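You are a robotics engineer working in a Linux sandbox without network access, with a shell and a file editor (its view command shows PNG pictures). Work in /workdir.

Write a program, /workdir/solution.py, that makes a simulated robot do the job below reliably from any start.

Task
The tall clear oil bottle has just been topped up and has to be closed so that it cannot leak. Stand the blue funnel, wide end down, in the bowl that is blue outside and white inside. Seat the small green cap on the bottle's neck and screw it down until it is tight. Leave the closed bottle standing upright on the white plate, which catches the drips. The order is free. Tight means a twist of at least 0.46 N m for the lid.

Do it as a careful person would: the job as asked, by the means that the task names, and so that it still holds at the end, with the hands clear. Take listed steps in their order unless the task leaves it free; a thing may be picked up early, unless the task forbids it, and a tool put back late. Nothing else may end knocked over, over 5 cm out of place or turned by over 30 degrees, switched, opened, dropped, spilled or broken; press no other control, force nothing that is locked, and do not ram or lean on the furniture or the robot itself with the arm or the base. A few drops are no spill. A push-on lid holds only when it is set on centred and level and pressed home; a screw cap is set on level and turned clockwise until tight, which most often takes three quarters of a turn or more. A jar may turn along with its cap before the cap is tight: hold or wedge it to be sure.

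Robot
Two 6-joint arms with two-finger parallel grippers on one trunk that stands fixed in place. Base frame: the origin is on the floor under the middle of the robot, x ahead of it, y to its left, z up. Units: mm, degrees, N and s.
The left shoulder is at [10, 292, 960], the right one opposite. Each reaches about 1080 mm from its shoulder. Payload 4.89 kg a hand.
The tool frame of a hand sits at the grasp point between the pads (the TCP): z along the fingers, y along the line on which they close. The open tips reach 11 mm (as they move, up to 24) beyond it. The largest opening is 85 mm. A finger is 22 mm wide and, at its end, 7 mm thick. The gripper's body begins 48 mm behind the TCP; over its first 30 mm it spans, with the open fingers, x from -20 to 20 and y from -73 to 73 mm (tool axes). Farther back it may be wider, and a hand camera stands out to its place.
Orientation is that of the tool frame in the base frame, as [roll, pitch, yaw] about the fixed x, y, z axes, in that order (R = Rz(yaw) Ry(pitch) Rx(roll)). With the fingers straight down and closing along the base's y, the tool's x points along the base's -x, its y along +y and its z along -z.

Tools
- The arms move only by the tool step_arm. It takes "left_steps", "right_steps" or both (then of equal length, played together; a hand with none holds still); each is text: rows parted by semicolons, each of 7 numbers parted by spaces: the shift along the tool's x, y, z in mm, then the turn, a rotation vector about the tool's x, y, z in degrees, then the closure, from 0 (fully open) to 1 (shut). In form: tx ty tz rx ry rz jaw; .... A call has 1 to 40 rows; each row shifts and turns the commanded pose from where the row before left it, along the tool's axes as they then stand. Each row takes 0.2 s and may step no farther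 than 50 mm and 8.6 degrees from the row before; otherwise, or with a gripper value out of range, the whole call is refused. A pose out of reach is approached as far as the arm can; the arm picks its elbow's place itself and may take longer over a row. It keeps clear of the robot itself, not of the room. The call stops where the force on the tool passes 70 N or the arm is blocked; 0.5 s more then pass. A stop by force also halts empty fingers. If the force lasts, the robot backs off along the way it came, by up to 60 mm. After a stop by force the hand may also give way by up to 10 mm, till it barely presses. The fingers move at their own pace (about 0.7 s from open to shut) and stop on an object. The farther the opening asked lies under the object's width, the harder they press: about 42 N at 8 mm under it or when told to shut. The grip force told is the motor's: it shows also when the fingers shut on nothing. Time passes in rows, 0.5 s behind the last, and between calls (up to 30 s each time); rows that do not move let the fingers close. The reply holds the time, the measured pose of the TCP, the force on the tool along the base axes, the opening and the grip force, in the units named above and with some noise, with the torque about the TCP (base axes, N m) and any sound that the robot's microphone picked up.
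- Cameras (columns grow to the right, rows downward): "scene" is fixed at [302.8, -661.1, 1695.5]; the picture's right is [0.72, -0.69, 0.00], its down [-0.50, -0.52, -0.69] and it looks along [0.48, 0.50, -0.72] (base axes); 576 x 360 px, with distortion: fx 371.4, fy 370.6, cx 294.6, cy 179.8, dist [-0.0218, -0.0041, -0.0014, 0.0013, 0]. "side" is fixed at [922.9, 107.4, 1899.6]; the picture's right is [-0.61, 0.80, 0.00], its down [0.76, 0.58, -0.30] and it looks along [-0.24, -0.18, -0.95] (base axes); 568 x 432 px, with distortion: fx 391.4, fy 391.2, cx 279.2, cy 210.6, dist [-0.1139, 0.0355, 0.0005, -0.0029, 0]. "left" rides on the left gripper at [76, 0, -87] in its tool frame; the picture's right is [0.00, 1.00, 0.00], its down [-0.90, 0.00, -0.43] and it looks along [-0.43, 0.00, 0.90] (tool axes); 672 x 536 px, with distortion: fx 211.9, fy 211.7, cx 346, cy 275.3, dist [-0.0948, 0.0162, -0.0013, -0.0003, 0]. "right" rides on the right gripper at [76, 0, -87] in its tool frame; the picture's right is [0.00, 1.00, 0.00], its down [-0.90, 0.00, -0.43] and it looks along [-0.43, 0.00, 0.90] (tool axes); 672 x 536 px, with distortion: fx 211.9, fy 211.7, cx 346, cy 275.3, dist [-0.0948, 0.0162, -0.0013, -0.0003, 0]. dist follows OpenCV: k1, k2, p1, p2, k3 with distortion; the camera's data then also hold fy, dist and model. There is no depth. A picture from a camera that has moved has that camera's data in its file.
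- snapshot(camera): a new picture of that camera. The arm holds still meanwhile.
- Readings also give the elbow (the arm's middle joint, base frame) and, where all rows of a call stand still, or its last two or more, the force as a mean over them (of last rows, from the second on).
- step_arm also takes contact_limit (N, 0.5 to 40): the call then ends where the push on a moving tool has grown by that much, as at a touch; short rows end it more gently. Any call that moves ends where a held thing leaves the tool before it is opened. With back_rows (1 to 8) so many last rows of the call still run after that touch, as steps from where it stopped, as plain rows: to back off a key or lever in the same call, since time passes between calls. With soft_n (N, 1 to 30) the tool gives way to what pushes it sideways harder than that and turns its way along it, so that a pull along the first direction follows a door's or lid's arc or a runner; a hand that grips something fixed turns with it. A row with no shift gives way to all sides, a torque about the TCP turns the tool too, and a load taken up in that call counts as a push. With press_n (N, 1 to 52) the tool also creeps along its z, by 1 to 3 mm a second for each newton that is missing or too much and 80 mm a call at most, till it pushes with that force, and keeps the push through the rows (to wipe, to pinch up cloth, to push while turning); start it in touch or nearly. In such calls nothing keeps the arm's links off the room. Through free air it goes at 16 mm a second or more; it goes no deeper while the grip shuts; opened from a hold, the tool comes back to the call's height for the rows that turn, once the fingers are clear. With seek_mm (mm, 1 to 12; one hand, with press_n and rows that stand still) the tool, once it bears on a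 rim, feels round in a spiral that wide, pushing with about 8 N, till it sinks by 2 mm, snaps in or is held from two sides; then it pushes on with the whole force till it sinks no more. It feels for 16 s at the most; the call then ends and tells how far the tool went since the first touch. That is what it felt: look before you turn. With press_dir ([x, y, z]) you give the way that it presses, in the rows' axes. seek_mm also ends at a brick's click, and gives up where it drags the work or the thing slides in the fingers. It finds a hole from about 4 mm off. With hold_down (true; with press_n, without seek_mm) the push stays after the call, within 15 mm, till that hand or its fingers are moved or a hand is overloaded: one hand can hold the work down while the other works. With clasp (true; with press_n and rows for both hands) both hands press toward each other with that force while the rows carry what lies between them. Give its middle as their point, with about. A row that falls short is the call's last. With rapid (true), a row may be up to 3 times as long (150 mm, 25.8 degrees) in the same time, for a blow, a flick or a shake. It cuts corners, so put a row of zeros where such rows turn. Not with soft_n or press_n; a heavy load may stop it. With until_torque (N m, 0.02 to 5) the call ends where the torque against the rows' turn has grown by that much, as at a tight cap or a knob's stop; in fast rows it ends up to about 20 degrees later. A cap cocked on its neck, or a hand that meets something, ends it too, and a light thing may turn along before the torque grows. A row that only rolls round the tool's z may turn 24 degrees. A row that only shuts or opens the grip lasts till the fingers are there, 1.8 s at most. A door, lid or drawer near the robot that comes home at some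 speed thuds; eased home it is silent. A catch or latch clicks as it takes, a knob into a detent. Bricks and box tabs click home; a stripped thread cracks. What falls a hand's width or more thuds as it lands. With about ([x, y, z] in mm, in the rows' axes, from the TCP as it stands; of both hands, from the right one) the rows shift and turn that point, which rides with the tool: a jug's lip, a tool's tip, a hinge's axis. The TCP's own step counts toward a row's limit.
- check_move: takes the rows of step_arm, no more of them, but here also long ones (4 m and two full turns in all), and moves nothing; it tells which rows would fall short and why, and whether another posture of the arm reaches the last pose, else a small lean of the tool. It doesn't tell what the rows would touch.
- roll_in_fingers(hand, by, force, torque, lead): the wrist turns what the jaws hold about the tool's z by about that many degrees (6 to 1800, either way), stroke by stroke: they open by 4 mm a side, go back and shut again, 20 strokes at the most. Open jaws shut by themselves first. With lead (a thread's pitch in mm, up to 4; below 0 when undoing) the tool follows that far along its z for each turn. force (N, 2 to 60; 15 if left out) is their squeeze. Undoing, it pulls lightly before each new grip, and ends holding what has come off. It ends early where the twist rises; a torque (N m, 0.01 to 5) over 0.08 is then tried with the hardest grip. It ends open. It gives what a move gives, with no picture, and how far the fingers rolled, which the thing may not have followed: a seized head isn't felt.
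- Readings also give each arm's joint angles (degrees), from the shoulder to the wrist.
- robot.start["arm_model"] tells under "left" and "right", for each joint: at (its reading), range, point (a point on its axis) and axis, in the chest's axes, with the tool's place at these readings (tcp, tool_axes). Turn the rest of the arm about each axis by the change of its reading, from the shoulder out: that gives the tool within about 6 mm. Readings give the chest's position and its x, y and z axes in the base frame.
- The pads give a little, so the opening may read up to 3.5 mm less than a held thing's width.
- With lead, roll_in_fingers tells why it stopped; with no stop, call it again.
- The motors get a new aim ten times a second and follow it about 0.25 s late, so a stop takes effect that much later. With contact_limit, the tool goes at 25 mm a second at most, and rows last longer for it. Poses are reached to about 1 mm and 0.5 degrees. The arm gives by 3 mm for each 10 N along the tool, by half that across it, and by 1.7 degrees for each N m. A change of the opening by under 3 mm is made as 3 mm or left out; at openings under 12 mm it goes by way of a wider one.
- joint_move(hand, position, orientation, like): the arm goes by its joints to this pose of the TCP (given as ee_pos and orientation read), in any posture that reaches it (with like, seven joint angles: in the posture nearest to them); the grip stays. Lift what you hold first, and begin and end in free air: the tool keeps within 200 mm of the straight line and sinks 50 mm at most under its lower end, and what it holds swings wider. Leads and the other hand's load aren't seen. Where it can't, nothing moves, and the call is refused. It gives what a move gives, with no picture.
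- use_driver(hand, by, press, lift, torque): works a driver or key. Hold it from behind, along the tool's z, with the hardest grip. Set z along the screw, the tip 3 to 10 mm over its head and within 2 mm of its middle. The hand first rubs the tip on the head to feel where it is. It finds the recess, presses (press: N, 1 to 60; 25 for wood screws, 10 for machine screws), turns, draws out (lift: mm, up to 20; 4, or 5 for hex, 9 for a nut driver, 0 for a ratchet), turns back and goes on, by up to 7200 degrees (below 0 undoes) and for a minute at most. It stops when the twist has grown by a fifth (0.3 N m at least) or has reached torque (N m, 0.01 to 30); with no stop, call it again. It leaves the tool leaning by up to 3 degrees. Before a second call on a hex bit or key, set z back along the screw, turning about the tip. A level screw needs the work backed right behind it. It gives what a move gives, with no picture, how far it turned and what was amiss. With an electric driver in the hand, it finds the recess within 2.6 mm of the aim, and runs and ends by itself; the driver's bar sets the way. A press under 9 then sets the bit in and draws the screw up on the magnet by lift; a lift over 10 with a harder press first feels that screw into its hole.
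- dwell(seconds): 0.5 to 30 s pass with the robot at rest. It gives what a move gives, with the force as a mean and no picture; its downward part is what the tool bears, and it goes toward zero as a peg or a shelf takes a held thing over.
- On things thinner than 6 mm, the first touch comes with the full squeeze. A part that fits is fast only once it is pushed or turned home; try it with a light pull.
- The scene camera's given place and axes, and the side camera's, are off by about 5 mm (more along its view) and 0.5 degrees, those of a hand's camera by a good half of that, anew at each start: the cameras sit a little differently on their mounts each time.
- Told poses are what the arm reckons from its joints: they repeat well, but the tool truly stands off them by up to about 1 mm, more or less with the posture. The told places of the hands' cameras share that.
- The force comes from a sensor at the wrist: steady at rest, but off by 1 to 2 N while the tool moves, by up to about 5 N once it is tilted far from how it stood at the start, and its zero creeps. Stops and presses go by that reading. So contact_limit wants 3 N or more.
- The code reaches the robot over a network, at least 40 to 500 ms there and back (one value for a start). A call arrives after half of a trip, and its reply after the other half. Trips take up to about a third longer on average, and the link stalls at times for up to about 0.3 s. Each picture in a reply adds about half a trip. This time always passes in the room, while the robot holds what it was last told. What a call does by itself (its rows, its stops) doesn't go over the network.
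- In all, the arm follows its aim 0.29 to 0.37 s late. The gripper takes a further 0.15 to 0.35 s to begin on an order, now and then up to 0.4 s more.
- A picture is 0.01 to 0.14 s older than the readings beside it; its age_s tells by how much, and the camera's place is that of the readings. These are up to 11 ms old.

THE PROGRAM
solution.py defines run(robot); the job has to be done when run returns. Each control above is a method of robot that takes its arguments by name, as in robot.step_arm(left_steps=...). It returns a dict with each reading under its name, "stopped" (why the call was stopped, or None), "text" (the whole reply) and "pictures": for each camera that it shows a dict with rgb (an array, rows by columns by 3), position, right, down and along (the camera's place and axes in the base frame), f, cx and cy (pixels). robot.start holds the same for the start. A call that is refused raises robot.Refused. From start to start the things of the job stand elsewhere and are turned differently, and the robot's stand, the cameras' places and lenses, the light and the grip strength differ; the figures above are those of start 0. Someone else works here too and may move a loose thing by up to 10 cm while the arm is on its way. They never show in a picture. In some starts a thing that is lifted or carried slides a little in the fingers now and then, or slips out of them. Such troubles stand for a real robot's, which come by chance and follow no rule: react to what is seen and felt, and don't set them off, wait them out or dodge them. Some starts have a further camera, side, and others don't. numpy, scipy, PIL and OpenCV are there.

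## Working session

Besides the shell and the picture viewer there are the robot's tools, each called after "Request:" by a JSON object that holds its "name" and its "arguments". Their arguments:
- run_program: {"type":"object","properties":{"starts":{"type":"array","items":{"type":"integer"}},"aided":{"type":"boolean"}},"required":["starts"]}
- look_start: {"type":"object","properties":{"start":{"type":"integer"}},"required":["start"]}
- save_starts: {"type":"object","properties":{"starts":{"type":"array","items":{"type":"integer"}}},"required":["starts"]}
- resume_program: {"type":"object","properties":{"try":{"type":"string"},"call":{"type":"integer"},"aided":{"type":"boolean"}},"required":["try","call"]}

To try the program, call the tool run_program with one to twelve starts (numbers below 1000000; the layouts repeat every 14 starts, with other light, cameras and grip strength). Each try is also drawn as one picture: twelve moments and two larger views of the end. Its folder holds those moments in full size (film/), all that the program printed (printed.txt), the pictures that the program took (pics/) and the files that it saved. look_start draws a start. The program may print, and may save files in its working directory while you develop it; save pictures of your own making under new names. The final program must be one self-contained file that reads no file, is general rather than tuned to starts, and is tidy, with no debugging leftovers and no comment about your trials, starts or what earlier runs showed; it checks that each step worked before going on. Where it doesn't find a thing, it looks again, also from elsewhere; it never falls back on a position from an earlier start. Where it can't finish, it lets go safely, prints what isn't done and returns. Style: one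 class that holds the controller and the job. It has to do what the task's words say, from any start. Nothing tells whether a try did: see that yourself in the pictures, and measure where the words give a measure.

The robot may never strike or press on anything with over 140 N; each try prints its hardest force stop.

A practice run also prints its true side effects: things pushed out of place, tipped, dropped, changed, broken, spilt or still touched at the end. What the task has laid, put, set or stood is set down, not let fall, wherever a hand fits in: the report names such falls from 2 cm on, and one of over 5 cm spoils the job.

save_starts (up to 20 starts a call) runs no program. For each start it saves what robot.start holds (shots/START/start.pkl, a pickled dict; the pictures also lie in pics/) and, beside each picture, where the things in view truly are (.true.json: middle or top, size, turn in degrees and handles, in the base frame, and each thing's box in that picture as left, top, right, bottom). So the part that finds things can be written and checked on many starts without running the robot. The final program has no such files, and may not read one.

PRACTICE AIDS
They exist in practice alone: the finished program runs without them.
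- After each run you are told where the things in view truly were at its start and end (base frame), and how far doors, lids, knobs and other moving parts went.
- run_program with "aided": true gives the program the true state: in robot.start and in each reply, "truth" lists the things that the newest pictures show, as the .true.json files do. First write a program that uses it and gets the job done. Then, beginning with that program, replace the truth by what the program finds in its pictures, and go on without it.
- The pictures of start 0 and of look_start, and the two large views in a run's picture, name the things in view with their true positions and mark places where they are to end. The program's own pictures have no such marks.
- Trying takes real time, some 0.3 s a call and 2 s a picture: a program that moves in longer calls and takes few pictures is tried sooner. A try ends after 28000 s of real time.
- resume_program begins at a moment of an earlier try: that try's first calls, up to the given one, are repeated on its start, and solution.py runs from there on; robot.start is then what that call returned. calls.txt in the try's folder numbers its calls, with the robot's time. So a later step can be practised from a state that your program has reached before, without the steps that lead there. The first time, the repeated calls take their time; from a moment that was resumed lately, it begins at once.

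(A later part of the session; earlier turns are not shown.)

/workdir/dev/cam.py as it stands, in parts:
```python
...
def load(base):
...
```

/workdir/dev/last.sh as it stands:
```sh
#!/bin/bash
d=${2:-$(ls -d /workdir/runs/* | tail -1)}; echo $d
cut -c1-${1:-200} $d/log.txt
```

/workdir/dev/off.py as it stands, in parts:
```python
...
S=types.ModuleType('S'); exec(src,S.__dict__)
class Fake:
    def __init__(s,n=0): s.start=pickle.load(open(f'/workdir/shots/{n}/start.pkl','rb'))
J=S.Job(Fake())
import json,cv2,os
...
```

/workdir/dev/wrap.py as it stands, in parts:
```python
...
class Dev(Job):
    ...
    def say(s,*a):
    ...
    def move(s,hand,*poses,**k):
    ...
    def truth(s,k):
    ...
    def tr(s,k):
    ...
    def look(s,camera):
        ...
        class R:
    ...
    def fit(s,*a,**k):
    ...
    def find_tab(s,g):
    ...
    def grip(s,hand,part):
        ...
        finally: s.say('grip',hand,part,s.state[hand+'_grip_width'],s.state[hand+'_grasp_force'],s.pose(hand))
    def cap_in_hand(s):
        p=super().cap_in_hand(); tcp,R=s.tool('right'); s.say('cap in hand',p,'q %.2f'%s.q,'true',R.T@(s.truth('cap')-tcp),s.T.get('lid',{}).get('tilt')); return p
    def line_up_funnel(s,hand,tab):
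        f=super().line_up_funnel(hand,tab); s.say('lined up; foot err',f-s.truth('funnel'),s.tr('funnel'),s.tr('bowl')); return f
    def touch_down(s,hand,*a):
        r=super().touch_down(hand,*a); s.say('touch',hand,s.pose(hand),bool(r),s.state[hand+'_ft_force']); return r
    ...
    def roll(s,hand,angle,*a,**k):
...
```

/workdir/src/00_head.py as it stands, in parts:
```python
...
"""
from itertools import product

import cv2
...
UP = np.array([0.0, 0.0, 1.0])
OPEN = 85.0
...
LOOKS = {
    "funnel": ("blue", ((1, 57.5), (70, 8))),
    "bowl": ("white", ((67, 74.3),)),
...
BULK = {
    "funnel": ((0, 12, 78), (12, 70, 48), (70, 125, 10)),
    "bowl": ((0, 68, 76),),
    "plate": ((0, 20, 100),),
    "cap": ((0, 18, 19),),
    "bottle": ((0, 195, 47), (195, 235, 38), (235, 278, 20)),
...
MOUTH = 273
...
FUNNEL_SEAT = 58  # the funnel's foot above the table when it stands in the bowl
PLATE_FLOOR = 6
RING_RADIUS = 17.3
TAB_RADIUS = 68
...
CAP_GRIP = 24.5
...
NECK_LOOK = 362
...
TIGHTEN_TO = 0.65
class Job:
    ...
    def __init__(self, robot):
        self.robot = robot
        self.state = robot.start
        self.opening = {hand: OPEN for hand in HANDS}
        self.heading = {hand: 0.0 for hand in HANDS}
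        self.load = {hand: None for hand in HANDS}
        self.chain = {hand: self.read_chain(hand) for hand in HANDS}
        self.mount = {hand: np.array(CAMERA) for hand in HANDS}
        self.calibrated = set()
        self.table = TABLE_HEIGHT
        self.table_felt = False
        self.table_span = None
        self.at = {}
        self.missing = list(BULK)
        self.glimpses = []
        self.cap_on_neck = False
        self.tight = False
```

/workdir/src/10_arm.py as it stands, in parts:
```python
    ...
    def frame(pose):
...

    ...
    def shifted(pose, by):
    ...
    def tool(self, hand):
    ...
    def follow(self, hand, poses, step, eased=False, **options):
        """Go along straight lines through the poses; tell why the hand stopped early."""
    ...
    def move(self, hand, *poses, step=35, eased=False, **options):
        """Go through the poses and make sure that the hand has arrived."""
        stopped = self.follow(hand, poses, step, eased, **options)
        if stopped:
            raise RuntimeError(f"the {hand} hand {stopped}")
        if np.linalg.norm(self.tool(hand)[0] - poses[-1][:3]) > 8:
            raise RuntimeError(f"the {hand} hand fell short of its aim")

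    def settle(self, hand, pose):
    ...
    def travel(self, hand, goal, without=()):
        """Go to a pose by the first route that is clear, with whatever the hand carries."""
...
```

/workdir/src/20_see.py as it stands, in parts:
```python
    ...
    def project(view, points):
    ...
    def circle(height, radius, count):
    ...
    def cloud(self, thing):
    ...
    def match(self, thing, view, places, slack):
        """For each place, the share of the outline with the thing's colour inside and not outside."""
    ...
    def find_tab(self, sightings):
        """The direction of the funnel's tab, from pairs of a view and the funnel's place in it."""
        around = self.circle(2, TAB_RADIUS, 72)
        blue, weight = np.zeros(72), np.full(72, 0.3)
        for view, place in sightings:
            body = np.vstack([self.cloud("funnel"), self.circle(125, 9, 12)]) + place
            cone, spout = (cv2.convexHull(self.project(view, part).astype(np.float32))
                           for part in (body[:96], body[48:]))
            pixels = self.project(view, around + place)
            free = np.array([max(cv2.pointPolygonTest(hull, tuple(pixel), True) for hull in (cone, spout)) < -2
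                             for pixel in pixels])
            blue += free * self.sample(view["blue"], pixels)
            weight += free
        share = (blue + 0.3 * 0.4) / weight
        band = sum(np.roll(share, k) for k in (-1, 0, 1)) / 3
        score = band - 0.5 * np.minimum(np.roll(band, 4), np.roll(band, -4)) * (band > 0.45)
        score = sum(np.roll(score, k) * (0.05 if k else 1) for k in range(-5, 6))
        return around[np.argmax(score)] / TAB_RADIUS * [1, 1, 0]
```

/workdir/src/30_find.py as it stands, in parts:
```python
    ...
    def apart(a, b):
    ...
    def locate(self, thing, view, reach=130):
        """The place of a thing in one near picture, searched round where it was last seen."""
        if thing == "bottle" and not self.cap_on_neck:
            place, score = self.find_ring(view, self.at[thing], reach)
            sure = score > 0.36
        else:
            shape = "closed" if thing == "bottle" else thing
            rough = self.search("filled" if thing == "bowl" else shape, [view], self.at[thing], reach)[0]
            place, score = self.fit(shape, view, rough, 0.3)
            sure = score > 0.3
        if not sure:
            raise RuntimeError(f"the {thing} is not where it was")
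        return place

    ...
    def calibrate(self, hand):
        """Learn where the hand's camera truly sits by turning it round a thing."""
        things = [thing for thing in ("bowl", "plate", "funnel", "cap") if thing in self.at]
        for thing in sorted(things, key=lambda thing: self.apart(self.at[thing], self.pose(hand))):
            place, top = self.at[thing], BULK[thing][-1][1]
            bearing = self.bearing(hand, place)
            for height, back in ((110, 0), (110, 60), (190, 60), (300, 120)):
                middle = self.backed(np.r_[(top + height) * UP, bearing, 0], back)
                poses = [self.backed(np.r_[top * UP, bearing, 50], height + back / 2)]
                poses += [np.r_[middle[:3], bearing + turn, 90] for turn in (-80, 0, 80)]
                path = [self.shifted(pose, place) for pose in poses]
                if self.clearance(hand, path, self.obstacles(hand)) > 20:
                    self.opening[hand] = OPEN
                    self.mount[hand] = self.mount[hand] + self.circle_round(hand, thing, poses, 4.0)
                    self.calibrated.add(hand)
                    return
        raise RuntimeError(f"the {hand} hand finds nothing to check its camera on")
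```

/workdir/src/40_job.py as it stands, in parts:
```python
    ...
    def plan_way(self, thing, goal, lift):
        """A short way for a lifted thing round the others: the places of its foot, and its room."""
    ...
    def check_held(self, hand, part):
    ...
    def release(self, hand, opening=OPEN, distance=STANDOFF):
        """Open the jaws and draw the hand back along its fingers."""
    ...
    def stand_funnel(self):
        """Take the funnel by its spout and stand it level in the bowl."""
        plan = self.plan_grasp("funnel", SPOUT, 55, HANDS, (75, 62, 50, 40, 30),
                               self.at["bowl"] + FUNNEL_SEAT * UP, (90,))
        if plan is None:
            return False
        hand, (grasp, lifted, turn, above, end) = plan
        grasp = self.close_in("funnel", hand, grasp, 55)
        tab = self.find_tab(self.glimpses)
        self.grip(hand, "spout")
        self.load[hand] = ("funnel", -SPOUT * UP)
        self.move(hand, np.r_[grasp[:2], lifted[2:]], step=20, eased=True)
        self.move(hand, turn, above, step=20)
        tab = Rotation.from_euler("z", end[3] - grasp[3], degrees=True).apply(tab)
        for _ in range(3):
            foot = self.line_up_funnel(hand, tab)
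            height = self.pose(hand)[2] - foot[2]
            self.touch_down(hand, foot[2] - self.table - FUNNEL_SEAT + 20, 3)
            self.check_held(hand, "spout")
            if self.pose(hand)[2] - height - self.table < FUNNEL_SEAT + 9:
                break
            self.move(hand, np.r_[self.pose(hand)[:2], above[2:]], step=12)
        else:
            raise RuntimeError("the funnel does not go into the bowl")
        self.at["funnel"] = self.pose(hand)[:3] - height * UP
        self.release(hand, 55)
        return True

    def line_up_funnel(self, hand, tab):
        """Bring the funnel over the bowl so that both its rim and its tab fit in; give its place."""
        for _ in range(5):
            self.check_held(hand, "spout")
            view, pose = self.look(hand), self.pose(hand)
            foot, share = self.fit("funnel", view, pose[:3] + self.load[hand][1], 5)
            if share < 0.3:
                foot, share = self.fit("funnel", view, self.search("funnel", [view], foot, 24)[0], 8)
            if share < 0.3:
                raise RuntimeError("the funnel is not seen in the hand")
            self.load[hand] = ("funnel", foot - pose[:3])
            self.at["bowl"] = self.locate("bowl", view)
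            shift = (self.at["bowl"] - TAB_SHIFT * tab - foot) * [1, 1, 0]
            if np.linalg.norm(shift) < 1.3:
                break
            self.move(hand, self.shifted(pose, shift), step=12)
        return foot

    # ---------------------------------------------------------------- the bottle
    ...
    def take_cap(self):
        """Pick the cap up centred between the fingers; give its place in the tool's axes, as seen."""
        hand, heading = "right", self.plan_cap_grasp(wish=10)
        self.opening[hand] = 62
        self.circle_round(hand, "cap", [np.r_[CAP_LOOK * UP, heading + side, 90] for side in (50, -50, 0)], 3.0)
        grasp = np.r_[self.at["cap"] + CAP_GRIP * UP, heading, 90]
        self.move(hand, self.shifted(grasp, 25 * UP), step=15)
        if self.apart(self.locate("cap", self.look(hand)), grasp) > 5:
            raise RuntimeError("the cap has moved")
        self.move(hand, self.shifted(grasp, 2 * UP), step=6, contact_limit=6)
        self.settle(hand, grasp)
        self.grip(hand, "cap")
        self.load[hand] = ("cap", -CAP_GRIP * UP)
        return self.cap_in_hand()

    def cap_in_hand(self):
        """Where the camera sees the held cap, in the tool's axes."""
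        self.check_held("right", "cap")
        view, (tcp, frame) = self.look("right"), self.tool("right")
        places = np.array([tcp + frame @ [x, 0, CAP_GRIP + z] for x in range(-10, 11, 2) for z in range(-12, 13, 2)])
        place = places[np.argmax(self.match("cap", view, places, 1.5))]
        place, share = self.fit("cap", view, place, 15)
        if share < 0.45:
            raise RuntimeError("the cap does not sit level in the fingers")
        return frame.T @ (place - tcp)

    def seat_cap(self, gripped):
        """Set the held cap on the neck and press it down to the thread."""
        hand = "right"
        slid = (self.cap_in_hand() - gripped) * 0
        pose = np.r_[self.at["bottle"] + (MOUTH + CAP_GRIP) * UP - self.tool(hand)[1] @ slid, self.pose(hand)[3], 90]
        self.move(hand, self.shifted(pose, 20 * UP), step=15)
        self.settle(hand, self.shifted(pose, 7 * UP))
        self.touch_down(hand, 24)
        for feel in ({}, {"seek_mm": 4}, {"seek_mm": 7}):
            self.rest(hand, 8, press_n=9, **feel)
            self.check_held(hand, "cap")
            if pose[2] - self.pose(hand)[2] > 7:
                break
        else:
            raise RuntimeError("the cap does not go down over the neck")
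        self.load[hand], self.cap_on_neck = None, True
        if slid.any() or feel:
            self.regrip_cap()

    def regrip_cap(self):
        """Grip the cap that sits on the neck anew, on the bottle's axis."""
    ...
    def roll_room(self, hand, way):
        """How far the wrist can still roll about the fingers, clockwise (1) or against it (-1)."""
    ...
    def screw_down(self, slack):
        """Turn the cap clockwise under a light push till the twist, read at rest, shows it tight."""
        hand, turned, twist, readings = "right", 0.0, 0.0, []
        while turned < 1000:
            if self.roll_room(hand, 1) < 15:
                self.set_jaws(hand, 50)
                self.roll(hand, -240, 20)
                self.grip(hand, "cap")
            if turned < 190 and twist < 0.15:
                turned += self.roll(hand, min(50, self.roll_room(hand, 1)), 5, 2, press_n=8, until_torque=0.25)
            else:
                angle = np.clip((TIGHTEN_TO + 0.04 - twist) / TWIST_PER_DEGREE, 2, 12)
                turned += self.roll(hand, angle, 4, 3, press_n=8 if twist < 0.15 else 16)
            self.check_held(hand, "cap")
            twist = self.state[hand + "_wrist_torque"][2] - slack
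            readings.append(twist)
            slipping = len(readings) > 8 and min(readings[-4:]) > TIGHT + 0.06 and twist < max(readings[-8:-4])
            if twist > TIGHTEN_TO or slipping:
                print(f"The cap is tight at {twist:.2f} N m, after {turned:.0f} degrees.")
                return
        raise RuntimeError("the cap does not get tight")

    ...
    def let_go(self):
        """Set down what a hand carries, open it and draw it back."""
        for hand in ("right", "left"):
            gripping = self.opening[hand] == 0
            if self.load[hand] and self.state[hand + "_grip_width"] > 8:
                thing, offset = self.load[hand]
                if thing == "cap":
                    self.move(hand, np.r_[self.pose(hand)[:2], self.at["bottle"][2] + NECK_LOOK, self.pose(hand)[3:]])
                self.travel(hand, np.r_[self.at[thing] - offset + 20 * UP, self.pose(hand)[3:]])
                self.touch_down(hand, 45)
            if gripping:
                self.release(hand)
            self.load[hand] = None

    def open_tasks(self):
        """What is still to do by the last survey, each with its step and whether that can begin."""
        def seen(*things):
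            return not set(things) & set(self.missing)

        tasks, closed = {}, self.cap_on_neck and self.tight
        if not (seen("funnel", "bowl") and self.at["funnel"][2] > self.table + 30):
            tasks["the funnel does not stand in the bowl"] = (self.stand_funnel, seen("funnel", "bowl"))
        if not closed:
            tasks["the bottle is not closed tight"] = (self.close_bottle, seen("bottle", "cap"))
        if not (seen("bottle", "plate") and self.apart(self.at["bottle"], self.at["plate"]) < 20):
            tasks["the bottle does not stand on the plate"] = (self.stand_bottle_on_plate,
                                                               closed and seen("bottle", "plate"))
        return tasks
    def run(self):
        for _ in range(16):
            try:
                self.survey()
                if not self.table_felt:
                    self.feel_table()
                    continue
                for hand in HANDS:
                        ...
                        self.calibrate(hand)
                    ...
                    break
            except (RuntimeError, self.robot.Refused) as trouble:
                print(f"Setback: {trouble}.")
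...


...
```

```bash
cd /workdir && cp -r src /tmp/src_bak_1 && python3 - <<'EOF'
import re
def sub(path, old, new):
    s=open(path).read()
    assert s.count(old)==1, (path, old[:60], s.count(old))
    open(path,'w').write(s.replace(old,new))

# head
sub('src/00_head.py','from itertools import product\n','from collections import Counter\nfrom contextlib import suppress\nfrom itertools import product\n')
sub('src/00_head.py','"funnel": ("blue", ((1, 57.5), (70, 8))),','"funnel": ("blue", ((0, 57.5), (6, 57.5), (70, 8))),')
sub('src/00_head.py','''        self.calibrated = set()
''','''        self.calibrated = set()
        self.calibration_tries = Counter()
''')
sub('src/00_head.py','''        self.cap_on_neck = False
        self.tight = False
''','''        self.cap_on_neck = False
        self.turned = 0.0
        self.tight = False
''')

# move
sub('src/10_arm.py','''        stopped = self.follow(hand, poses, step, eased, **options)
        if stopped:
            raise RuntimeError(f"the {hand} hand {stopped}")
        if np.linalg.norm(self.tool(hand)[0] - poses[-1][:3]) > 8:
            raise RuntimeError(f"the {hand} hand fell short of its aim")
''','''        for route in (poses, poses[-1:]):
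            stopped = self.follow(hand, route, step, eased, **options)
            if stopped:
                raise RuntimeError(f"the {hand} hand {stopped}")
            if np.linalg.norm(self.tool(hand)[0] - poses[-1][:3]) < 6:
                return
        raise RuntimeError(f"the {hand} hand fell short of its aim")
''')

# tab
sub('src/20_see.py','''            body = np.vstack([self.cloud("funnel"), self.circle(125, 9, 12)]) + place
            cone, spout = (cv2.convexHull(self.project(view, part).astype(np.float32))
                           for part in (body[:96], body[48:]))
''','''            cone, spout = (cv2.convexHull(self.project(view, part + place).astype(np.float32))
                           for part in (self.cloud("funnel"), np.vstack([self.circle(70, 8, 12), self.circle(125, 9, 12)])))
''')

# locate
sub('src/30_find.py','''            place, score = self.fit(shape, view, rough, 0.3)
''','''            fits = [self.fit(shape, view, start, 0.3) for start in (rough, self.at[thing])]
            place, score = max(fits, key=lambda fit: fit[1])
''')
sub('src/30_find.py','''        things = [thing for thing in ("bowl", "plate", "funnel", "cap") if thing in self.at]
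        for thing in sorted(things, key=lambda thing: self.apart(self.at[thing], self.pose(hand))):
''','''        def cost(thing):
            return (self.apart(self.at[thing], self.pose(hand)) - 5 * BULK[thing][0][2]
                    + 1000 * self.calibration_tries[hand, thing])

        for thing in sorted(set(self.at) - {"bottle", *self.missing}, key=cost):
''')
sub('src/30_find.py','''                    self.opening[hand] = OPEN
                    self.mount''','''                    self.opening[hand] = OPEN
                    self.calibration_tries[hand, thing] += 1
                    self.mount''')

# funnel
sub('src/40_job.py','self.at["bowl"] + FUNNEL_SEAT * UP, (90,))','self.at["bowl"] + FUNNEL_SEAT * UP, (100,))')
sub('src/40_job.py','''        tab = self.find_tab(self.glimpses)
        self.grip(hand, "spout")
''','''        tab = self.find_tab(self.glimpses)
        bias = self.fit("funnel", *self.glimpses[-1], 5)[0][2] - self.table
        self.grip(hand, "spout")
''')
sub('src/40_job.py','''        for _ in range(3):
            foot = self.line_up_funnel(hand, tab)
            height = self.pose(hand)[2] - foot[2]
            self.touch_down(hand, foot[2] - self.table - FUNNEL_SEAT + 20, 3)
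            self.check_held(hand, "spout")
            if self.pose(hand)[2] - height - self.table < FUNNEL_SEAT + 9:
                break
            self.move(hand, np.r_[self.pose(hand)[:2], above[2:]], step=12)
        else:
            raise RuntimeError("the funnel does not go into the bowl")
        self.at["funnel"] = self.pose(hand)[:3] - height * UP
''','''        for allowed in (7, 7, 22):
            self.line_up_funnel(hand, tab, bias)
            offset = self.load[hand][1]
            self.touch_down(hand, self.pose(hand)[2] + offset[2] - self.table - FUNNEL_SEAT + 15, 3)
            self.check_held(hand, "spout")
            if self.pose(hand)[2] + offset[2] - self.table < FUNNEL_SEAT + allowed:
                break
            self.move(hand, np.r_[self.pose(hand)[:2], above[2:]], step=12)
        else:
            raise RuntimeError("the funnel does not go into the bowl")
        self.at["funnel"] = self.pose(hand)[:3] + offset
''')
sub('src/40_job.py','''    def line_up_funnel(self, hand, tab):
        """Bring the funnel over the bowl so that both its rim and its tab fit in; give its place."""
''','''    def line_up_funnel(self, hand, tab, bias):
        """Bring the funnel over the bowl so that both its rim and its tab fit in.

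        The bias is by how much the camera saw the funnel too high while it stood on the table.
        """
''')
sub('src/40_job.py','''            self.load[hand] = ("funnel", foot - pose[:3])
''','''            foot = self.fit("funnel", view, foot - bias * UP, 0.3)[0]
            self.load[hand] = ("funnel", foot - pose[:3])
''')
sub('src/40_job.py','''            self.move(hand, self.shifted(pose, shift), step=12)
        return foot
''','''            self.move(hand, self.shifted(pose, shift), step=12)
''')

# cap
sub('src/40_job.py','"""Pick the cap up centred between the fingers; give its place in the tool\'s axes, as seen."""','"""Pick the cap up centred between the fingers; tell how deep in them it is seen."""')
sub('src/40_job.py','''        return self.cap_in_hand()

    def cap_in_hand(self):
        """Where the camera sees the held cap, in the tool's axes."""
        self.check_held("right", "cap")
        view, (tcp, frame) = self.look("right"), self.tool("right")
        places = np.array([tcp + frame @ [x, 0, CAP_GRIP + z] for x in range(-10, 11, 2) for z in range(-12, 13, 2)])
        place = places[np.argmax(self.match("cap", view, places, 1.5))]
        place, share = self.fit("cap", view, place, 15)
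        if share < 0.45:
            raise RuntimeError("the cap does not sit level in the fingers")
        return frame.T @ (place - tcp)
''','''        return self.cap_depth()

    def cap_depth(self):
        """How far beyond the TCP the camera sees the rim of the held cap."""
        self.check_held("right", "cap")
        view, (tcp, frame) = self.look("right"), self.tool("right")
        depths = np.arange(4, 38, 0.5)
        scores = self.match("cap", view, tcp + depths[:, None] * frame[:, 2], 2.0)
        if scores.max() < 0.3:
            raise RuntimeError("the cap does not sit level in the fingers")
        return np.average(depths, weights=np.maximum(scores - 0.9 * scores.max(), 0))
''')
sub('src/40_job.py','''        slid = (self.cap_in_hand() - gripped) * 0
        pose = np.r_[self.at["bottle"] + (MOUTH + CAP_GRIP) * UP - self.tool(hand)[1] @ slid, self.pose(hand)[3], 90]
''','''        slid = self.cap_depth() - gripped
        pose = np.r_[self.at["bottle"] + (MOUTH + CAP_GRIP + slid) * UP, self.pose(hand)[3], 90]
''')
sub('src/40_job.py','''            if pose[2] - self.pose(hand)[2] > 7:
''','''            if pose[2] - self.pose(hand)[2] > 6:
''')
sub('src/40_job.py','''        self.load[hand], self.cap_on_neck = None, True
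        if slid.any() or feel:
''','''        self.load[hand], self.cap_on_neck, self.turned = None, True, 0.0
        if abs(slid) > 3 or feel:
''')
sub('src/40_job.py','''        hand, turned, twist, readings = "right", 0.0, 0.0, []
        while turned < 1000:
''','''        hand, twist, readings, restarts = "right", 0.0, [], 0
        while len(readings) < 60:
''')
sub('src/40_job.py','''            if turned < 190 and twist < 0.15:
                turned += self.roll''','''            if self.turned < 190 and twist < 0.15:
                self.turned += self.roll''')
sub('src/40_job.py','''                turned += self.roll(hand, angle, 4''','''                self.turned += self.roll(hand, angle, 4''')
sub('src/40_job.py','''            if twist > TIGHTEN_TO or slipping:
                print(f"The cap is tight at {twist:.2f} N m, after {turned:.0f} degrees.")
                return
''','''            if twist > 0.25 and self.turned < 150 and restarts < 2:
                self.roll(hand, -min(self.turned + 20, self.roll_room(hand, -1)), 6)
                self.regrip_cap()
                self.turned, twist, restarts = 0.0, 0.0, restarts + 1
            elif twist > TIGHTEN_TO or slipping:
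                print(f"The cap is tight at {twist:.2f} N m, after {self.turned:.0f} degrees.")
                return
''')
sub('src/40_job.py','''        """Turn the cap clockwise under a light push till the twist, read at rest, shows it tight."""
''','''        """Turn the cap clockwise under a light push till the twist, read at rest, shows it tight.

        A cap that binds early is cocked: it is turned back and started again.
        """
''')
sub('src/40_job.py','''        for hand in ("right", "left"):
            gripping = self.opening[hand] == 0
            if self.load[hand] and self.state[hand + "_grip_width"] > 8:
                thing, offset = self.load[hand]
                if thing == "cap":
                    self.move(hand, np.r_[self.pose(hand)[:2], self.at["bottle"][2] + NECK_LOOK, self.pose(hand)[3:]])
                self.travel(hand, np.r_[self.at[thing] - offset + 20 * UP, self.pose(hand)[3:]])
                self.touch_down(hand, 45)
            if gripping:
                self.release(hand)
            self.load[hand] = None
''','''        for hand in ("right", "left"):
            if self.load[hand] and self.state[hand + "_grip_width"] > 8:
                with suppress(*self.troubles):
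                    self.carry_back(hand)
                with suppress(*self.troubles):
                    self.touch_down(hand, self.pose(hand)[2] + self.load[hand][1][2] - self.table + 25)
            if self.opening[hand] == 0:
                with suppress(*self.troubles):
                    self.release(hand)
            self.load[hand] = None

    def carry_back(self, hand):
        """Bring what the hand carries close over the place that it was taken from."""
        (thing, offset), here = self.load[hand], self.pose(hand)
        home = self.at[thing] - offset + 14 * UP
        if self.apart(here, home) < 10:
            return
        if thing == "bottle":
            route = [foot - offset for foot in self.plan_way(thing, here, 32)[0][::-1]]
            self.move(hand, *(np.r_[place, here[3:]] for place in route), step=18, eased=True)
        else:
            clear = self.table + (NECK_LOOK if thing == "cap" else FUNNEL_LIFT - offset[2])
            self.move(hand, np.r_[here[:2], max(here[2], clear), here[3:]], step=15)
            self.travel(hand, np.r_[home, here[3:]])
''')
sub('src/40_job.py','self.at["bowl"] + FUNNEL_SEAT * UP, (100,))','self.at["bowl"] + FUNNEL_SEAT * UP, (FUNNEL_LIFT,))')
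sub('src/40_job.py','except (RuntimeError, self.robot.Refused) as trouble:','except self.troubles as trouble:')
sub('src/00_head.py','''        self.state = robot.start
''','''        self.state = robot.start
        self.troubles = (RuntimeError, robot.Refused)
''')
sub('src/00_head.py','PLATE_FLOOR = 6\n','FUNNEL_LIFT = 100\nPLATE_FLOOR = 6\n')

# dev
sub('dev/wrap.py','''    def cap_in_hand(s):
        p=super().cap_in_hand(); tcp,R=s.tool('right'); s.say('cap in hand',p,'q %.2f'%s.q,'true',R.T@(s.truth('cap')-tcp),s.T.get('lid',{}).get('tilt')); return p
    def line_up_funnel(s,hand,tab):
        f=super().line_up_funnel(hand,tab); s.say('lined up; foot err',f-s.truth('funnel'),s.tr('funnel'),s.tr('bowl')); return f
''','''    def cap_depth(s):
        p=super().cap_depth(); tcp,R=s.tool('right'); s.say('cap in hand %.1f'%p,'true',R.T@(s.truth('cap')-tcp),s.T.get('lid',{}).get('tilt')); return p
    def line_up_funnel(s,hand,tab,bias):
        super().line_up_funnel(hand,tab,bias); f=s.pose(hand)[:3]+s.load[hand][1]; s.say('lined up; foot err',f-s.truth('funnel'),'offset',s.load[hand][1],'bias %.1f'%bias,'tab %.0f'%np.degrees(np.arctan2(tab[1],tab[0])),s.tr('funnel'),s.tr('bowl'))
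''')
sub('dev/off.py','''class Fake:
''','''class Fake:
    Refused=KeyError
''')
EOF
dev/build.sh dev/wrap.py && cat dev/plan14.py | head -50
```

```text
import sys; sys.path.insert(0,'/workdir/dev')
from off import *
import json
def truth(n):
    T={}
    for f in glob.glob(f'/workdir/shots/{n}/pics/*.true.json'):
        d=json.load(open(f))
        for t in (d if isinstance(d,list) else d.get('things',d.get('truth',[]))): T[t['name']]=t
    at={}
    for k,nm in {'funnel':'funnel','bowl':'glaze bowl','plate':'plate','bottle':'sunflower oil bottle'}.items():
        t=T[nm]; p=np.array(t.get('centre',t.get('top')),float); p[2]=740
        if k=='funnel': a=np.radians(t['yaw']); p[:2]-=10*np.array([np.cos(a),np.sin(a)])
        at[k]=p
    return at
def make(n):
    J=S.Job(Fake(n)); J.table=740
    views=[J.develop(p) for p in J.robot.start['pictures'].values()]
    J.at=truth(n); J.at['cap']=J.search('cap',views,np.array([740,-150,740.]),150)[0]
    st=dict(J.state)
    for h in S.HANDS:
        a=J.solve(h,np.array(S.LOOKOUTS[0][h],float),J.chain[h]['at']); full=np.zeros(7); full[J.chain[h]['real']]=a; st[h+'_joint angles']=full
    J.state=st
    corners = [place[:2] + side * S.FOOT[thing] for thing, place in J.at.items() for side in (-1, 1)]
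    J.table_span=np.array([np.min(corners, 0), np.max(corners, 0)])
    return J
def simulate(J):
    out=[]
    def carry(plan,onto_plate=False):
        out.append(f"carry {plan[0]} {plan[1][0][3:]} lift {plan[1][1][2]-plan[1][0][2]:.0f} via {plan[1][2][:2]} to {plan[1][-1][:2]}")
        J.at['bottle']=np.r_[plan[1][-1][:2],740+6*onto_plate]
    J.carry_bottle=carry
    def funnel():
        p=J.plan_grasp("funnel", S.SPOUT, 55, S.HANDS, (75, 62, 50, 40, 30),J.at["bowl"] + S.FUNNEL_SEAT * S.UP, (90,))
        out.append('funnel '+(f'{p[0]} {p[1][0][3:]} via {p[1][2][:2]}' if p else 'NONE'))
        if p: J.at['funnel']=J.at['bowl']+58*S.UP
        return p
    ok=funnel()
    if not J.suits_closing(J.at['bottle'],10):
        if not J.bring_bottle_near(): out.append('NO SPOT')
    J.cap_on_neck=True; J.at['cap']=J.at['bottle']+259*S.UP
    if not ok: funnel()
    if not J.stand_bottle_on_plate(): out.append('NO PLATE')
    return out
if __name__=='__main__':
  for n in range(14):
    J=make(n); t=time.time()
    print(n,{k:v[:2].round().tolist() for k,v in J.at.items()})
    for l in simulate(J): print('    ',l)
    print('    t %.1f'%(time.time()-t))
```

```bash
cd /workdir && sed -i 's/(90,))/(S.FUNNEL_LIFT,))/' dev/plan14.py && python3 dev/plan14.py 2>&1 | grep -E "NO|^[0-9]| t " | cut -c1-150
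```

```text
0 {'funnel': [753.0, -54.0], 'bowl': [869.0, 254.0], 'plate': [758.0, -462.0], 'bottle': [890.0, 46.0], 'cap': [780.0, -206.0]}
    t 0.4
1 {'funnel': [773.0, 74.0], 'bowl': [751.0, 285.0], 'plate': [817.0, -424.0], 'bottle': [919.0, 63.0], 'cap': [725.0, -153.0]}
    t 0.7
2 {'funnel': [622.0, -73.0], 'bowl': [608.0, 287.0], 'plate': [766.0, -416.0], 'bottle': [872.0, 70.0], 'cap': [680.0, -201.0]}
    t 0.4
3 {'funnel': [713.0, 133.0], 'bowl': [769.0, 452.0], 'plate': [694.0, -437.0], 'bottle': [862.0, 87.0], 'cap': [682.0, -148.0]}
    t 0.3
4 {'funnel': [880.0, 153.0], 'bowl': [690.0, 261.0], 'plate': [828.0, -480.0], 'bottle': [640.0, -75.0], 'cap': [734.0, -99.0]}
    t 2.2
5 {'funnel': [914.0, 122.0], 'bowl': [787.0, 363.0], 'plate': [760.0, -599.0], 'bottle': [915.0, -54.0], 'cap': [780.0, -201.0]}
    t 0.4
6 {'funnel': [734.0, 194.0], 'bowl': [799.0, 424.0], 'plate': [859.0, -355.0], 'bottle': [943.0, -47.0], 'cap': [780.0, -152.0]}
    t 0.6
7 {'funnel': [758.0, 226.0], 'bowl': [727.0, 451.0], 'plate': [859.0, -340.0], 'bottle': [906.0, -106.0], 'cap': [780.0, -98.0]}
    t 2.3
8 {'funnel': [646.0, 251.0], 'bowl': [751.0, 453.0], 'plate': [844.0, -489.0], 'bottle': [945.0, -39.0], 'cap': [732.0, -150.0]}
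    t 0.7
9 {'funnel': [649.0, 6.0], 'bowl': [710.0, 314.0], 'plate': [691.0, -528.0], 'bottle': [842.0, -247.0], 'cap': [678.0, -148.0]}
    t 0.1
10 {'funnel': [746.0, 103.0], 'bowl': [808.0, 336.0], 'plate': [845.0, -532.0], 'bottle': [980.0, 108.0], 'cap': [770.0, -153.0]}
    t 1.5
11 {'funnel': [691.0, 50.0], 'bowl': [688.0, 398.0], 'plate': [738.0, -491.0], 'bottle': [832.0, 72.0], 'cap': [726.0, -192.0]}
    t 0.5
12 {'funnel': [768.0, 69.0], 'bowl': [872.0, 363.0], 'plate': [899.0, -481.0], 'bottle': [962.0, -38.0], 'cap': [780.0, -152.0]}
    t 0.9
13 {'funnel': [919.0, -59.0], 'bowl': [739.0, 243.0], 'plate': [799.0, -407.0], 'bottle': [793.0, -92.0], 'cap': [732.0, -204.0]}
    t 0.2
```

Request:
{"name": "run_program", "arguments": {"starts": [55,56,57,58,59,60,61,62,63,64,65,66], "aided": true}}

```text
start 55: the program ran to its end; ended at 282 s after 142 calls; force stops 0; side effects: none; picture: runs/017_start55/film.png
truly, at the start (base frame, mm): funnel middle [929.0, -58.0, 802.0], turned 3.0 degrees; glaze bowl top [739.0, 243.0, 748.0], turned -140.0 degrees; sunflower oil bottle middle [793.0, -92.0, 876.0], turned 6.0 degrees; plate top [799.0, -407.0, 746.0], turned -176.0 degrees; cereal bowl middle [739.0, 243.0, 774.0], turned -140.0 degrees
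truly, at the end (base frame, mm): funnel middle [740.0, 244.0, 860.0], turned 25.0 degrees; glaze bowl top [740.0, 243.0, 748.0], turned -140.0 degrees; sunflower oil bottle middle [794.0, -408.0, 883.0], turned -24.0 degrees; plate top [799.0, -407.0, 746.0], turned -176.0 degrees; lid middle [794.0, -408.0, 1014.0], turned 145.0 degrees
Setback: the funnel has moved.
The cap is tight at 0.68 N m, after 270 degrees.
The job is done.
cpu 15

start 56: the program ran to its end; ended at 360 s after 176 calls; force stops 0; side effects: none; picture: runs/017_start56/film.png
truly, at the start (base frame, mm): funnel middle [743.0, -54.0, 802.0], turned -180.0 degrees; glaze bowl top [869.0, 254.0, 748.0], turned -9.0 degrees; sunflower oil bottle middle [890.0, 46.0, 876.0], turned -94.0 degrees; plate top [758.0, -462.0, 746.0], turned 70.0 degrees
truly, at the end (base frame, mm): funnel middle [869.0, 252.0, 860.0], turned -152.0 degrees; glaze bowl top [869.0, 254.0, 748.0], turned -9.0 degrees; sunflower oil bottle middle [760.0, -462.0, 883.0], turned -150.0 degrees; plate top [758.0, -462.0, 746.0], turned 70.0 degrees; lid middle [760.0, -462.0, 1014.0], turned 134.0 degrees
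Setback: the bottle has moved.
Setback: the bottle has moved.
The cap is tight at 0.70 N m, after 274 degrees.
The job is done.
cpu 20

start 57: the program ran to its end; ended at 459 s after 302 calls; force stops 0; side effects: none; picture: runs/017_start57/film.png
truly, at the start (base frame, mm): funnel middle [783.0, 73.0, 802.0], turned -5.0 degrees; glaze bowl top [751.0, 285.0, 748.0], turned -165.0 degrees; sunflower oil bottle middle [919.0, 63.0, 876.0], turned 170.0 degrees; plate top [817.0, -424.0, 746.0], turned 56.0 degrees
truly, at the end (base frame, mm): funnel middle [752.0, 284.0, 861.0], turned 10.0 degrees; glaze bowl top [751.0, 285.0, 748.0], turned -165.0 degrees; sunflower oil bottle middle [783.0, -26.0, 876.0], turned 162.0 degrees; plate top [817.0, -424.0, 746.0], turned 56.0 degrees; lid middle [730.0, -150.0, 749.0], turned -90.0 degrees
Not done: the bottle is not closed tight; the bottle does not stand on the plate.
cpu 32

start 58: the program ran to its end; ended at 321 s after 152 calls; force stops 0; side effects: none; picture: runs/017_start58/film.png
truly, at the start (base frame, mm): funnel middle [620.0, -63.0, 802.0], turned 102.0 degrees; glaze bowl top [608.0, 287.0, 748.0], turned 175.0 degrees; sunflower oil bottle middle [872.0, 70.0, 876.0], turned 32.0 degrees; plate top [766.0, -416.0, 746.0], turned -21.0 degrees; cereal bowl middle [608.0, 287.0, 774.0], turned 175.0 degrees
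truly, at the end (base frame, mm): funnel middle [607.0, 286.0, 861.0], turned 130.0 degrees; glaze bowl top [608.0, 287.0, 748.0], turned 175.0 degrees; sunflower oil bottle middle [764.0, -416.0, 883.0], turned -7.0 degrees; plate top [766.0, -416.0, 746.0], turned -21.0 degrees; lid middle [764.0, -416.0, 1014.0], turned 146.0 degrees
The cap is tight at 0.69 N m, after 271 degrees.
The job is done.
cpu 17

start 59: the program ran to its end; ended at 278 s after 155 calls; force stops 0; side effects: none; picture: runs/017_start59/film.png
truly, at the start (base frame, mm): funnel middle [706.0, 126.0, 802.0], turned -135.0 degrees; glaze bowl top [769.0, 452.0, 748.0], turned 136.0 degrees; sunflower oil bottle middle [862.0, 87.0, 876.0], turned -70.0 degrees; plate top [694.0, -437.0, 746.0], turned -138.0 degrees; lid middle [680.0, -150.0, 749.0], turned -90.0 degrees
truly, at the end (base frame, mm): funnel middle [772.0, 455.0, 838.0], turned -106.0 degrees; glaze bowl top [769.0, 451.0, 748.0], turned 135.0 degrees; sunflower oil bottle middle [696.0, -436.0, 883.0], turned -118.0 degrees; plate top [694.0, -437.0, 746.0], turned -138.0 degrees; lid middle [696.0, -436.0, 1014.0], turned 134.0 degrees
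The cap is tight at 0.66 N m, after 282 degrees.
The job is done.
cpu 15

start 60: the program ran to its end; ended at 312 s after 176 calls; force stops 0; side effects: none; picture: runs/017_start60/film.png
truly, at the start (base frame, mm): funnel middle [889.0, 150.0, 802.0], turned -20.0 degrees; glaze bowl top [690.0, 261.0, 748.0], turned -121.0 degrees; sunflower oil bottle middle [640.0, -75.0, 876.0], turned -68.0 degrees; plate top [828.0, -480.0, 746.0], turned -125.0 degrees; cereal bowl middle [690.0, 261.0, 774.0], turned -121.0 degrees
truly, at the end (base frame, mm): funnel middle [691.0, 260.0, 859.0], turned -22.0 degrees; glaze bowl top [691.0, 260.0, 748.0], turned -121.0 degrees; sunflower oil bottle middle [820.0, -481.0, 883.0], turned -110.0 degrees; plate top [828.0, -480.0, 746.0], turned -125.0 degrees; lid middle [820.0, -481.0, 1014.0], turned 96.0 degrees
The cap is tight at 0.76 N m, after 275 degrees.
The job is done.
cpu 22

start 61: the program ran to its end; ended at 325 s after 153 calls; force stops 0; side effects: none; picture: runs/017_start61/film.png
truly, at the start (base frame, mm): funnel middle [920.0, 130.0, 802.0], turned 55.0 degrees; glaze bowl top [787.0, 363.0, 748.0], turned -119.0 degrees; sunflower oil bottle middle [915.0, -54.0, 876.0], turned 23.0 degrees; plate top [760.0, -599.0, 746.0], turned -115.0 degrees
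truly, at the end (base frame, mm): funnel middle [786.0, 364.0, 861.0], turned 69.0 degrees; glaze bowl top [787.0, 363.0, 748.0], turned -119.0 degrees; sunflower oil bottle middle [757.0, -598.0, 883.0], turned -19.0 degrees; plate top [760.0, -599.0, 746.0], turned -115.0 degrees; lid middle [757.0, -598.0, 1014.0], turned 128.0 degrees
The cap is tight at 0.71 N m, after 275 degrees.
The job is done.
cpu 16

start 62: the program ran to its end; ended at 406 s after 216 calls; force stops 0; side effects: none; picture: runs/017_start62/film.png
truly, at the start (base frame, mm): funnel middle [725.0, 197.0, 802.0], turned 159.0 degrees; glaze bowl top [799.0, 424.0, 748.0], turned 124.0 degrees; sunflower oil bottle middle [943.0, -47.0, 876.0], turned -80.0 degrees; plate top [859.0, -355.0, 746.0], turned -150.0 degrees
truly, at the end (base frame, mm): funnel middle [799.0, 424.0, 859.0], turned -174.0 degrees; sunflower oil bottle middle [861.0, -358.0, 883.0], turned -90.0 degrees; plate top [859.0, -355.0, 746.0], turned -150.0 degrees; lid middle [861.0, -358.0, 1014.0], turned 80.0 degrees
Setback: the funnel has moved.
Setback: the bottle has moved.
The cap is tight at 0.71 N m, after 265 degrees.
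The job is done.
cpu 23

start 63: the program ran to its end; ended at 264 s after 149 calls; force stops 0; side effects: none; picture: runs/017_start63/film.png
truly, at the start (base frame, mm): funnel middle [768.0, 224.0, 802.0], turned -12.0 degrees; glaze bowl top [727.0, 451.0, 748.0], turned 75.0 degrees; sunflower oil bottle middle [906.0, -106.0, 876.0], turned 170.0 degrees; plate top [859.0, -340.0, 746.0], turned -17.0 degrees
truly, at the end (base frame, mm): funnel middle [727.0, 450.0, 861.0], turned 8.0 degrees; glaze bowl top [727.0, 451.0, 748.0], turned 75.0 degrees; sunflower oil bottle middle [863.0, -344.0, 883.0], turned 156.0 degrees; plate top [859.0, -340.0, 746.0], turned -17.0 degrees; lid middle [863.0, -344.0, 1014.0], turned 57.0 degrees
The cap is tight at 0.70 N m, after 263 degrees.
The job is done.
cpu 17

start 64: the program ran to its end; ended at 269 s after 150 calls; force stops 0; side effects: none; picture: runs/017_start64/film.png
truly, at the start (base frame, mm): funnel middle [647.0, 241.0, 802.0], turned -86.0 degrees; glaze bowl top [751.0, 453.0, 748.0], turned -107.0 degrees; sunflower oil bottle middle [945.0, -39.0, 876.0], turned -66.0 degrees; plate top [844.0, -489.0, 746.0], turned 88.0 degrees
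truly, at the end (base frame, mm): funnel middle [750.0, 451.0, 859.0], turned -66.0 degrees; glaze bowl top [751.0, 452.0, 748.0], turned -108.0 degrees; sunflower oil bottle middle [844.0, -485.0, 883.0], turned -94.0 degrees; plate top [844.0, -489.0, 746.0], turned 88.0 degrees; lid middle [844.0, -485.0, 1014.0], turned 139.0 degrees
The cap is tight at 0.68 N m, after 263 degrees.
The job is done.
cpu 17

start 65: the program ran to its end; ended at 273 s after 136 calls; force stops 0; side effects: none; picture: runs/017_start65/film.png
truly, at the start (base frame, mm): funnel middle [641.0, 0.0, 802.0], turned -140.0 degrees; glaze bowl top [710.0, 314.0, 748.0], turned 143.0 degrees; sunflower oil bottle middle [842.0, -247.0, 876.0], turned -98.0 degrees; plate top [691.0, -528.0, 746.0], turned -170.0 degrees
truly, at the end (base frame, mm): funnel middle [710.0, 314.0, 860.0], turned -115.0 degrees; glaze bowl top [710.0, 314.0, 748.0], turned 143.0 degrees; sunflower oil bottle middle [695.0, -526.0, 883.0], turned -123.0 degrees; plate top [691.0, -528.0, 746.0], turned -170.0 degrees; lid middle [695.0, -526.0, 1014.0], turned 133.0 degrees
The cap is tight at 0.58 N m, after 274 degrees.
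The job is done.
cpu 14

start 66: the program ran to its end; ended at 343 s after 172 calls; force stops 0; side effects: none; picture: runs/017_start66/film.png
truly, at the start (base frame, mm): funnel middle [740.0, 95.0, 802.0], turned -127.0 degrees; glaze bowl top [808.0, 336.0, 748.0], turned -55.0 degrees; sunflower oil bottle middle [980.0, 108.0, 876.0], turned -43.0 degrees; plate top [845.0, -532.0, 746.0], turned -138.0 degrees
truly, at the end (base frame, mm): funnel middle [807.0, 334.0, 861.0], turned -109.0 degrees; glaze bowl top [808.0, 335.0, 748.0], turned -55.0 degrees; sunflower oil bottle middle [844.0, -533.0, 883.0], turned -77.0 degrees; plate top [845.0, -532.0, 746.0], turned -138.0 degrees; lid middle [844.0, -533.0, 1014.0], turned 145.0 degrees
The cap is tight at 0.66 N m, after 263 degrees.
The job is done.
cpu 21
```

```bash
cd /workdir && dev/last.sh 230 runs/017_start57 | head -90
```

```text
runs/017_start57
3 survey plate[-1.  4.] bowl[-1. -3.] bottle[-4. -9.] funnel[ 1.  -1.9] cap[nan nan] missing [] on neck False | funnel:[773.   73.9 740. ] yaw -5.0 tilt 0 bottle tilt 0
17 table 739.4
21 survey plate[ 5. -2.] bowl[5. 0.] bottle[  5. -12.] funnel[7.  1.1] cap[nan nan] missing [] on neck False | funnel:[773.   73.9 740. ] yaw -5.0 tilt 0 bottle tilt 0
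27   locate bowl [ 6.5 -0.2 -0.6] q 0.77 look 5
30   locate bowl [ 1.1 -2.9 -0.6] q 1.00 look 6
34   locate bowl [ 2.7 -0.1 -0.6] q 1.00 look 7
37   locate bowl [ 0.2  1.9 -0.6] q 1.00 look 8
37 round left bowl err [ 0.3 -0.5 -0.6] mount [ 2.3 -1.   1.3]
44   locate plate [ 4.8 -0.7 -0.5] q 0.86 look 9
48   locate plate [-0.4 -3.8 -0.6] q 1.00 look 10
51   locate plate [ 2.9 -0.5 -0.6] q 1.00 look 11
54   locate plate [ 0.5  3.7 -0.6] q 1.00 look 12
54 round right plate err [-0.7 -0.  -0.6] mount [2.4 0.5 2.3]
59 close_in funnel left [780.   75.  844.4 -25.6  75. ]
62   locate funnel [ 0.1 -1.1 -0.6] q 0.89 look 13
64   locate funnel [ 0.6 -0.4 -0.6] q 0.90 look 14
67 tab -5 true -5.0
70 grip left spout 18.0 37.8 [773.9  74.1 845.  -25.3  75. ]
75   locate bowl [ 1.3 -0.1 -0.6] q 0.50 look 15
77   locate bowl [ 1.3 -0.7 -0.6] q 0.48 look 16
77 lined up; foot err [ 2.  -0.3 -2.8] offset [   0.9   -0.2 -107.3] bias -1.1 tab 10 funnel:[742.2 282.3 839. ] yaw 10.0 tilt 0 bowl:[751. 285. 740.] yaw -165.0 tilt None
82 touch left [742.  282.5 903.2 -10.9  75.2] True [-0.8, -0.5, 1.5]
90 survey plate[ 2.3 -0. ] bowl[ 1.3 -0.7] bottle[ 2. -9.] funnel[-1.8 -1. ] cap[3.5 0. ] missing [] on neck False | funnel:[742.2 282.3 797. ] yaw 10.0 tilt 1 bottle tilt 0
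92 carry left [ 921.    54.  1015.4  -23.    55. ] [ 849.8   13.1 1015.4  -27.2   55. ] [ 778.7  -27.9 1015.4  -31.9   55. ]
92 close_in bottle left [ 921.    54.  1001.4  -23.    55. ]
96   locate bottle [ 1.  -0.9 -0.6] q 0.65 look 19
98   locate bottle [ 0.8 -1.3 -0.6] q 0.57 look 20
105 grip left neck 32.8 38.0 [ 919.8   61.9 1002.3  -22.9   54.8]
112 touch left [ 778.8  -27.8 1003.6  -32.    55.6] True [0.9, -1.5, -4.3]
120 survey plate[ 2.3 -0. ] bowl[ 1.3 -0.7] bottle[2.8 9.2] funnel[-1.8 -1. ] cap[3.5 0. ] missing [] on neck False | funnel:[742.2 282.3 797. ] yaw 10.0 tilt 1 bottle tilt 0
123 carry right [ 781.8  -21.8 1015.4   28.9   55. ] [ 780.2  -24.8 1015.4   28.8   55. ] [ 778.7  -27.9 1015.4   28.6   55. ]
123 close_in bottle right [ 781.8  -21.8 1001.4   28.9   55. ]
126   locate bottle [ 1.5  0.8 -0.6] q 0.72 look 23
128   locate bottle [-0.5 -0.4 -0.6] q 0.50 look 24
134 grip right neck 32.4 37.6 [ 778.3  -32.1 1002.5   28.7   54.7]
139 touch right [ 779.4  -28.1 1002.9   28.7   54.8] True [0.2, -0.3, -7.1]
146 survey plate[ 2.3 -0. ] bowl[ 1.3 -0.7] bottle[3.4 7.9] funnel[-1.8 -1. ] cap[ 3.5 -1.5] missing [] on neck False | funnel:[742.2 282.3 797. ] yaw 10.0 tilt 1 bottle tilt 0
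150 carry right [ 785.4  -19.1 1015.4   28.9   55. ] [ 782.   -23.5 1015.4   28.8   55. ] [ 778.7  -27.9 1015.4   28.6   55. ]
150 close_in bottle right [ 785.4  -19.1 1001.4   28.9   55. ]
152   locate bottle [ 1.9  1.7 -0.6] q 0.73 look 27
154   locate bottle [ 0.2  0.4 -0.6] q 0.51 look 28
161 grip right neck 32.8 37.9 [ 781.3  -27.1 1002.1   29.2   54.9]
165 touch right [ 779.2  -27.6 1009.1   28.8   55.1] True [0.4, -1.3, -4.7]
173 survey plate[ 2.3 -0. ] bowl[ 1.3 -0.7] bottle[0.2 5.4] funnel[-1.8 -1. ] cap[3.5 0. ] missing [] on neck False | funnel:[742.2 282.3 797. ] yaw 10.0 tilt 1 bottle tilt 0
176 carry right [ 782.2  -21.6 1015.4   28.9   55. ] [ 780.4  -24.7 1015.4   28.8   55. ] [ 778.7  -27.9 1015.4   28.6   55. ]
176 close_in bottle right [ 782.2  -21.6 1001.4   28.9   55. ]
179   locate bottle [ 0.6  0.7 -0.6] q 0.70 look 31
181   locate bottle [-0.6  0.3 -0.6] q 0.53 look 32
187 grip right neck 32.4 38.0 [ 781.2  -26.7 1002.5   28.7   54.9]
192 touch right [ 779.   -27.3 1002.8   28.8   55. ] True [0.0, -1.6, -5.4]
200 survey plate[ 2.3 -0. ] bowl[ 1.3 -0.7] bottle[2.  7.7] funnel[-1.8 -1. ] cap[3.5 0. ] missing [] on neck False | funnel:[742.2 282.3 797. ] yaw 10.0 tilt 1 bottle tilt 0
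203 carry right [ 782.   -18.3 1015.4   29.1   55. ] [ 780.3  -23.1 1015.4   28.9   55. ] [ 778.7  -27.9 1015.4   28.6   55. ]
203 close_in bottle right [ 782.   -18.3 1001.4   29.1   55. ]
205   locate bottle [ 1.6  0.4 -0.6] q 0.71 look 35
207   locate bottle [ 0.  -0.2 -0.6] q 0.53 look 36
214 grip right neck 32.4 37.7 [ 780.2  -26.2 1002.1   29.4   54.7]
219 touch right [ 779.8  -27.2 1002.8   28.9   54.9] True [1.3, -1.3, -6.1]
226 survey plate[ 2.3 -0. ] bowl[ 1.3 -0.7] bottle[ 5.8 -5.2] funnel[-4.8 -1. ] cap[3.5 0. ] missing [] on neck False | funnel:[742.2 282.3 797. ] yaw 10.0 tilt 1 bottle tilt 0
229 carry right [ 788.8  -30.2 1015.4   28.1   55. ] [ 783.   -29.  1015.4   28.4   55. ] [ 777.2  -27.9 1015.4   28.7   55. ]
229 close_in bottle right [ 788.8  -30.2 1001.4   28.1   55. ]
232   locate bottle [ 1.7  1.  -0.6] q 0.71 look 39
234   locate bottle [-0.3  0.  -0.6] q 0.52 look 40
241 grip right neck 32.4 37.7 [ 782.5  -25.3 1002.3   28.2   54.9]
245 touch right [ 776.8  -27.  1010.1   28.2   55. ] True [0.6, -1.5, -5.9]
252 survey plate[ 2.3 -0. ] bowl[ 4.3 -0.7] bottle[2.8 6. ] funnel[-1.8 -1. ] cap[3.5 0. ] missing [] on neck False | funnel:[742.2 282.3 797. ] yaw 10.0 tilt 1 bottle tilt 0
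255 carry right [ 782.8  -21.  1015.4   28.9   55. ] [ 780.   -24.4 1015.4   28.8   55. ] [ 777.2  -27.9 1015.4   28.7   55. ]
255 close_in bottle right [ 782.8  -21.  1001.4   28.9   55. ]
258   locate bottle [ 1.3  1.1 -0.6] q 0.71 look 43
260   locate bottle [-0.4  0.  -0.6] q 0.54 look 44
267 grip right neck 32.4 37.7 [ 779.8  -26.9 1002.5   28.9   54.6]
271 touch right [ 777.4  -27.7 1015.5   28.4   54.8] True [1.6, -1.6, 1.3]
278 survey plate[ 2.3 -0. ] bowl[ 1.3 -0.7] bottle[1.4 6.3] funnel[-1.8 -1. ] cap[3.5 0. ] missing [] on neck False | funnel:[742.2 282.3 797. ] yaw 10.0 tilt 1 bottle tilt 0
281 carry right [ 780.4  -21.7 1015.4   28.9   55. ] [ 778.8  -24.8 1015.4   28.8   55. ] [ 777.2  -27.9 1015.4   28.7   55. ]
281 close_in bottle right [ 780.4  -21.7 1001.4   28.9   55. ]
284   locate bottle [ 1.2  1.2 -0.6] q 0.70 look 47
286   locate bottle [-0.6  0.2 -0.6] q 0.51 look 48
293 grip right neck 32.4 37.9 [ 778.6  -27.9 1002.3   28.7   54.6]
298 touch right [ 777.8  -27.8 1002.7   28.5   54.9] True [0.0, -1.9, -6.2]
305 survey plate[ 2.3 -0. ] bowl[ 1.3 -0.7] bottle[3.8 9.2] funnel[-1.8 -1. ] cap[ 3.5 -1.5] missing [] on neck False | funnel:[742.2 282.3 797. ] yaw 10.0 tilt 1 bottle tilt 0
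308 carry right [ 783.8  -18.8 1015.4   29.    55. ] [ 780.5  -23.3 1015.4   28.8   55. ] [ 777.2  -27.9 1015.4   28.7   55. ]
308 close_in bottle right [ 783.8  -18.8 1001.4   29.    55. ]
311   locate bottle [ 1.9  1.3 -0.6] q 0.73 look 51
313   locate bottle [-0.5  0.4 -0.6] q 0.50 look 52
320 grip right neck 32.4 37.6 [ 780.2  -27.4 1002.4   28.6   55. ]
323 touch right [ 777.3  -27.4 1015.    28.6   54.9] True [0.6, -2.5, 0.2]
330 survey plate[ 2.3 -0. ] bowl[ 1.3 -0.7] bottle[2.3 6.6] funnel[-1.8 -1. ] cap[ 3.5 -1.5] missing [] on neck False | funnel:[742.2 282.3 797. ] yaw 10.0 tilt 1 bottle tilt 0
334 carry right [ 783.3  -21.4 1015.4   28.9   55. ] [ 780.2  -24.6 1015.4   28.8   55. ] [ 777.2  -27.9 1015.4   28.7   55. ]
334 close_in bottle right [ 783.3  -21.4 1001.4   28.9   55. ]
336   locate bottle [ 0.8  1.  -0.6] q 0.72 look 55
```

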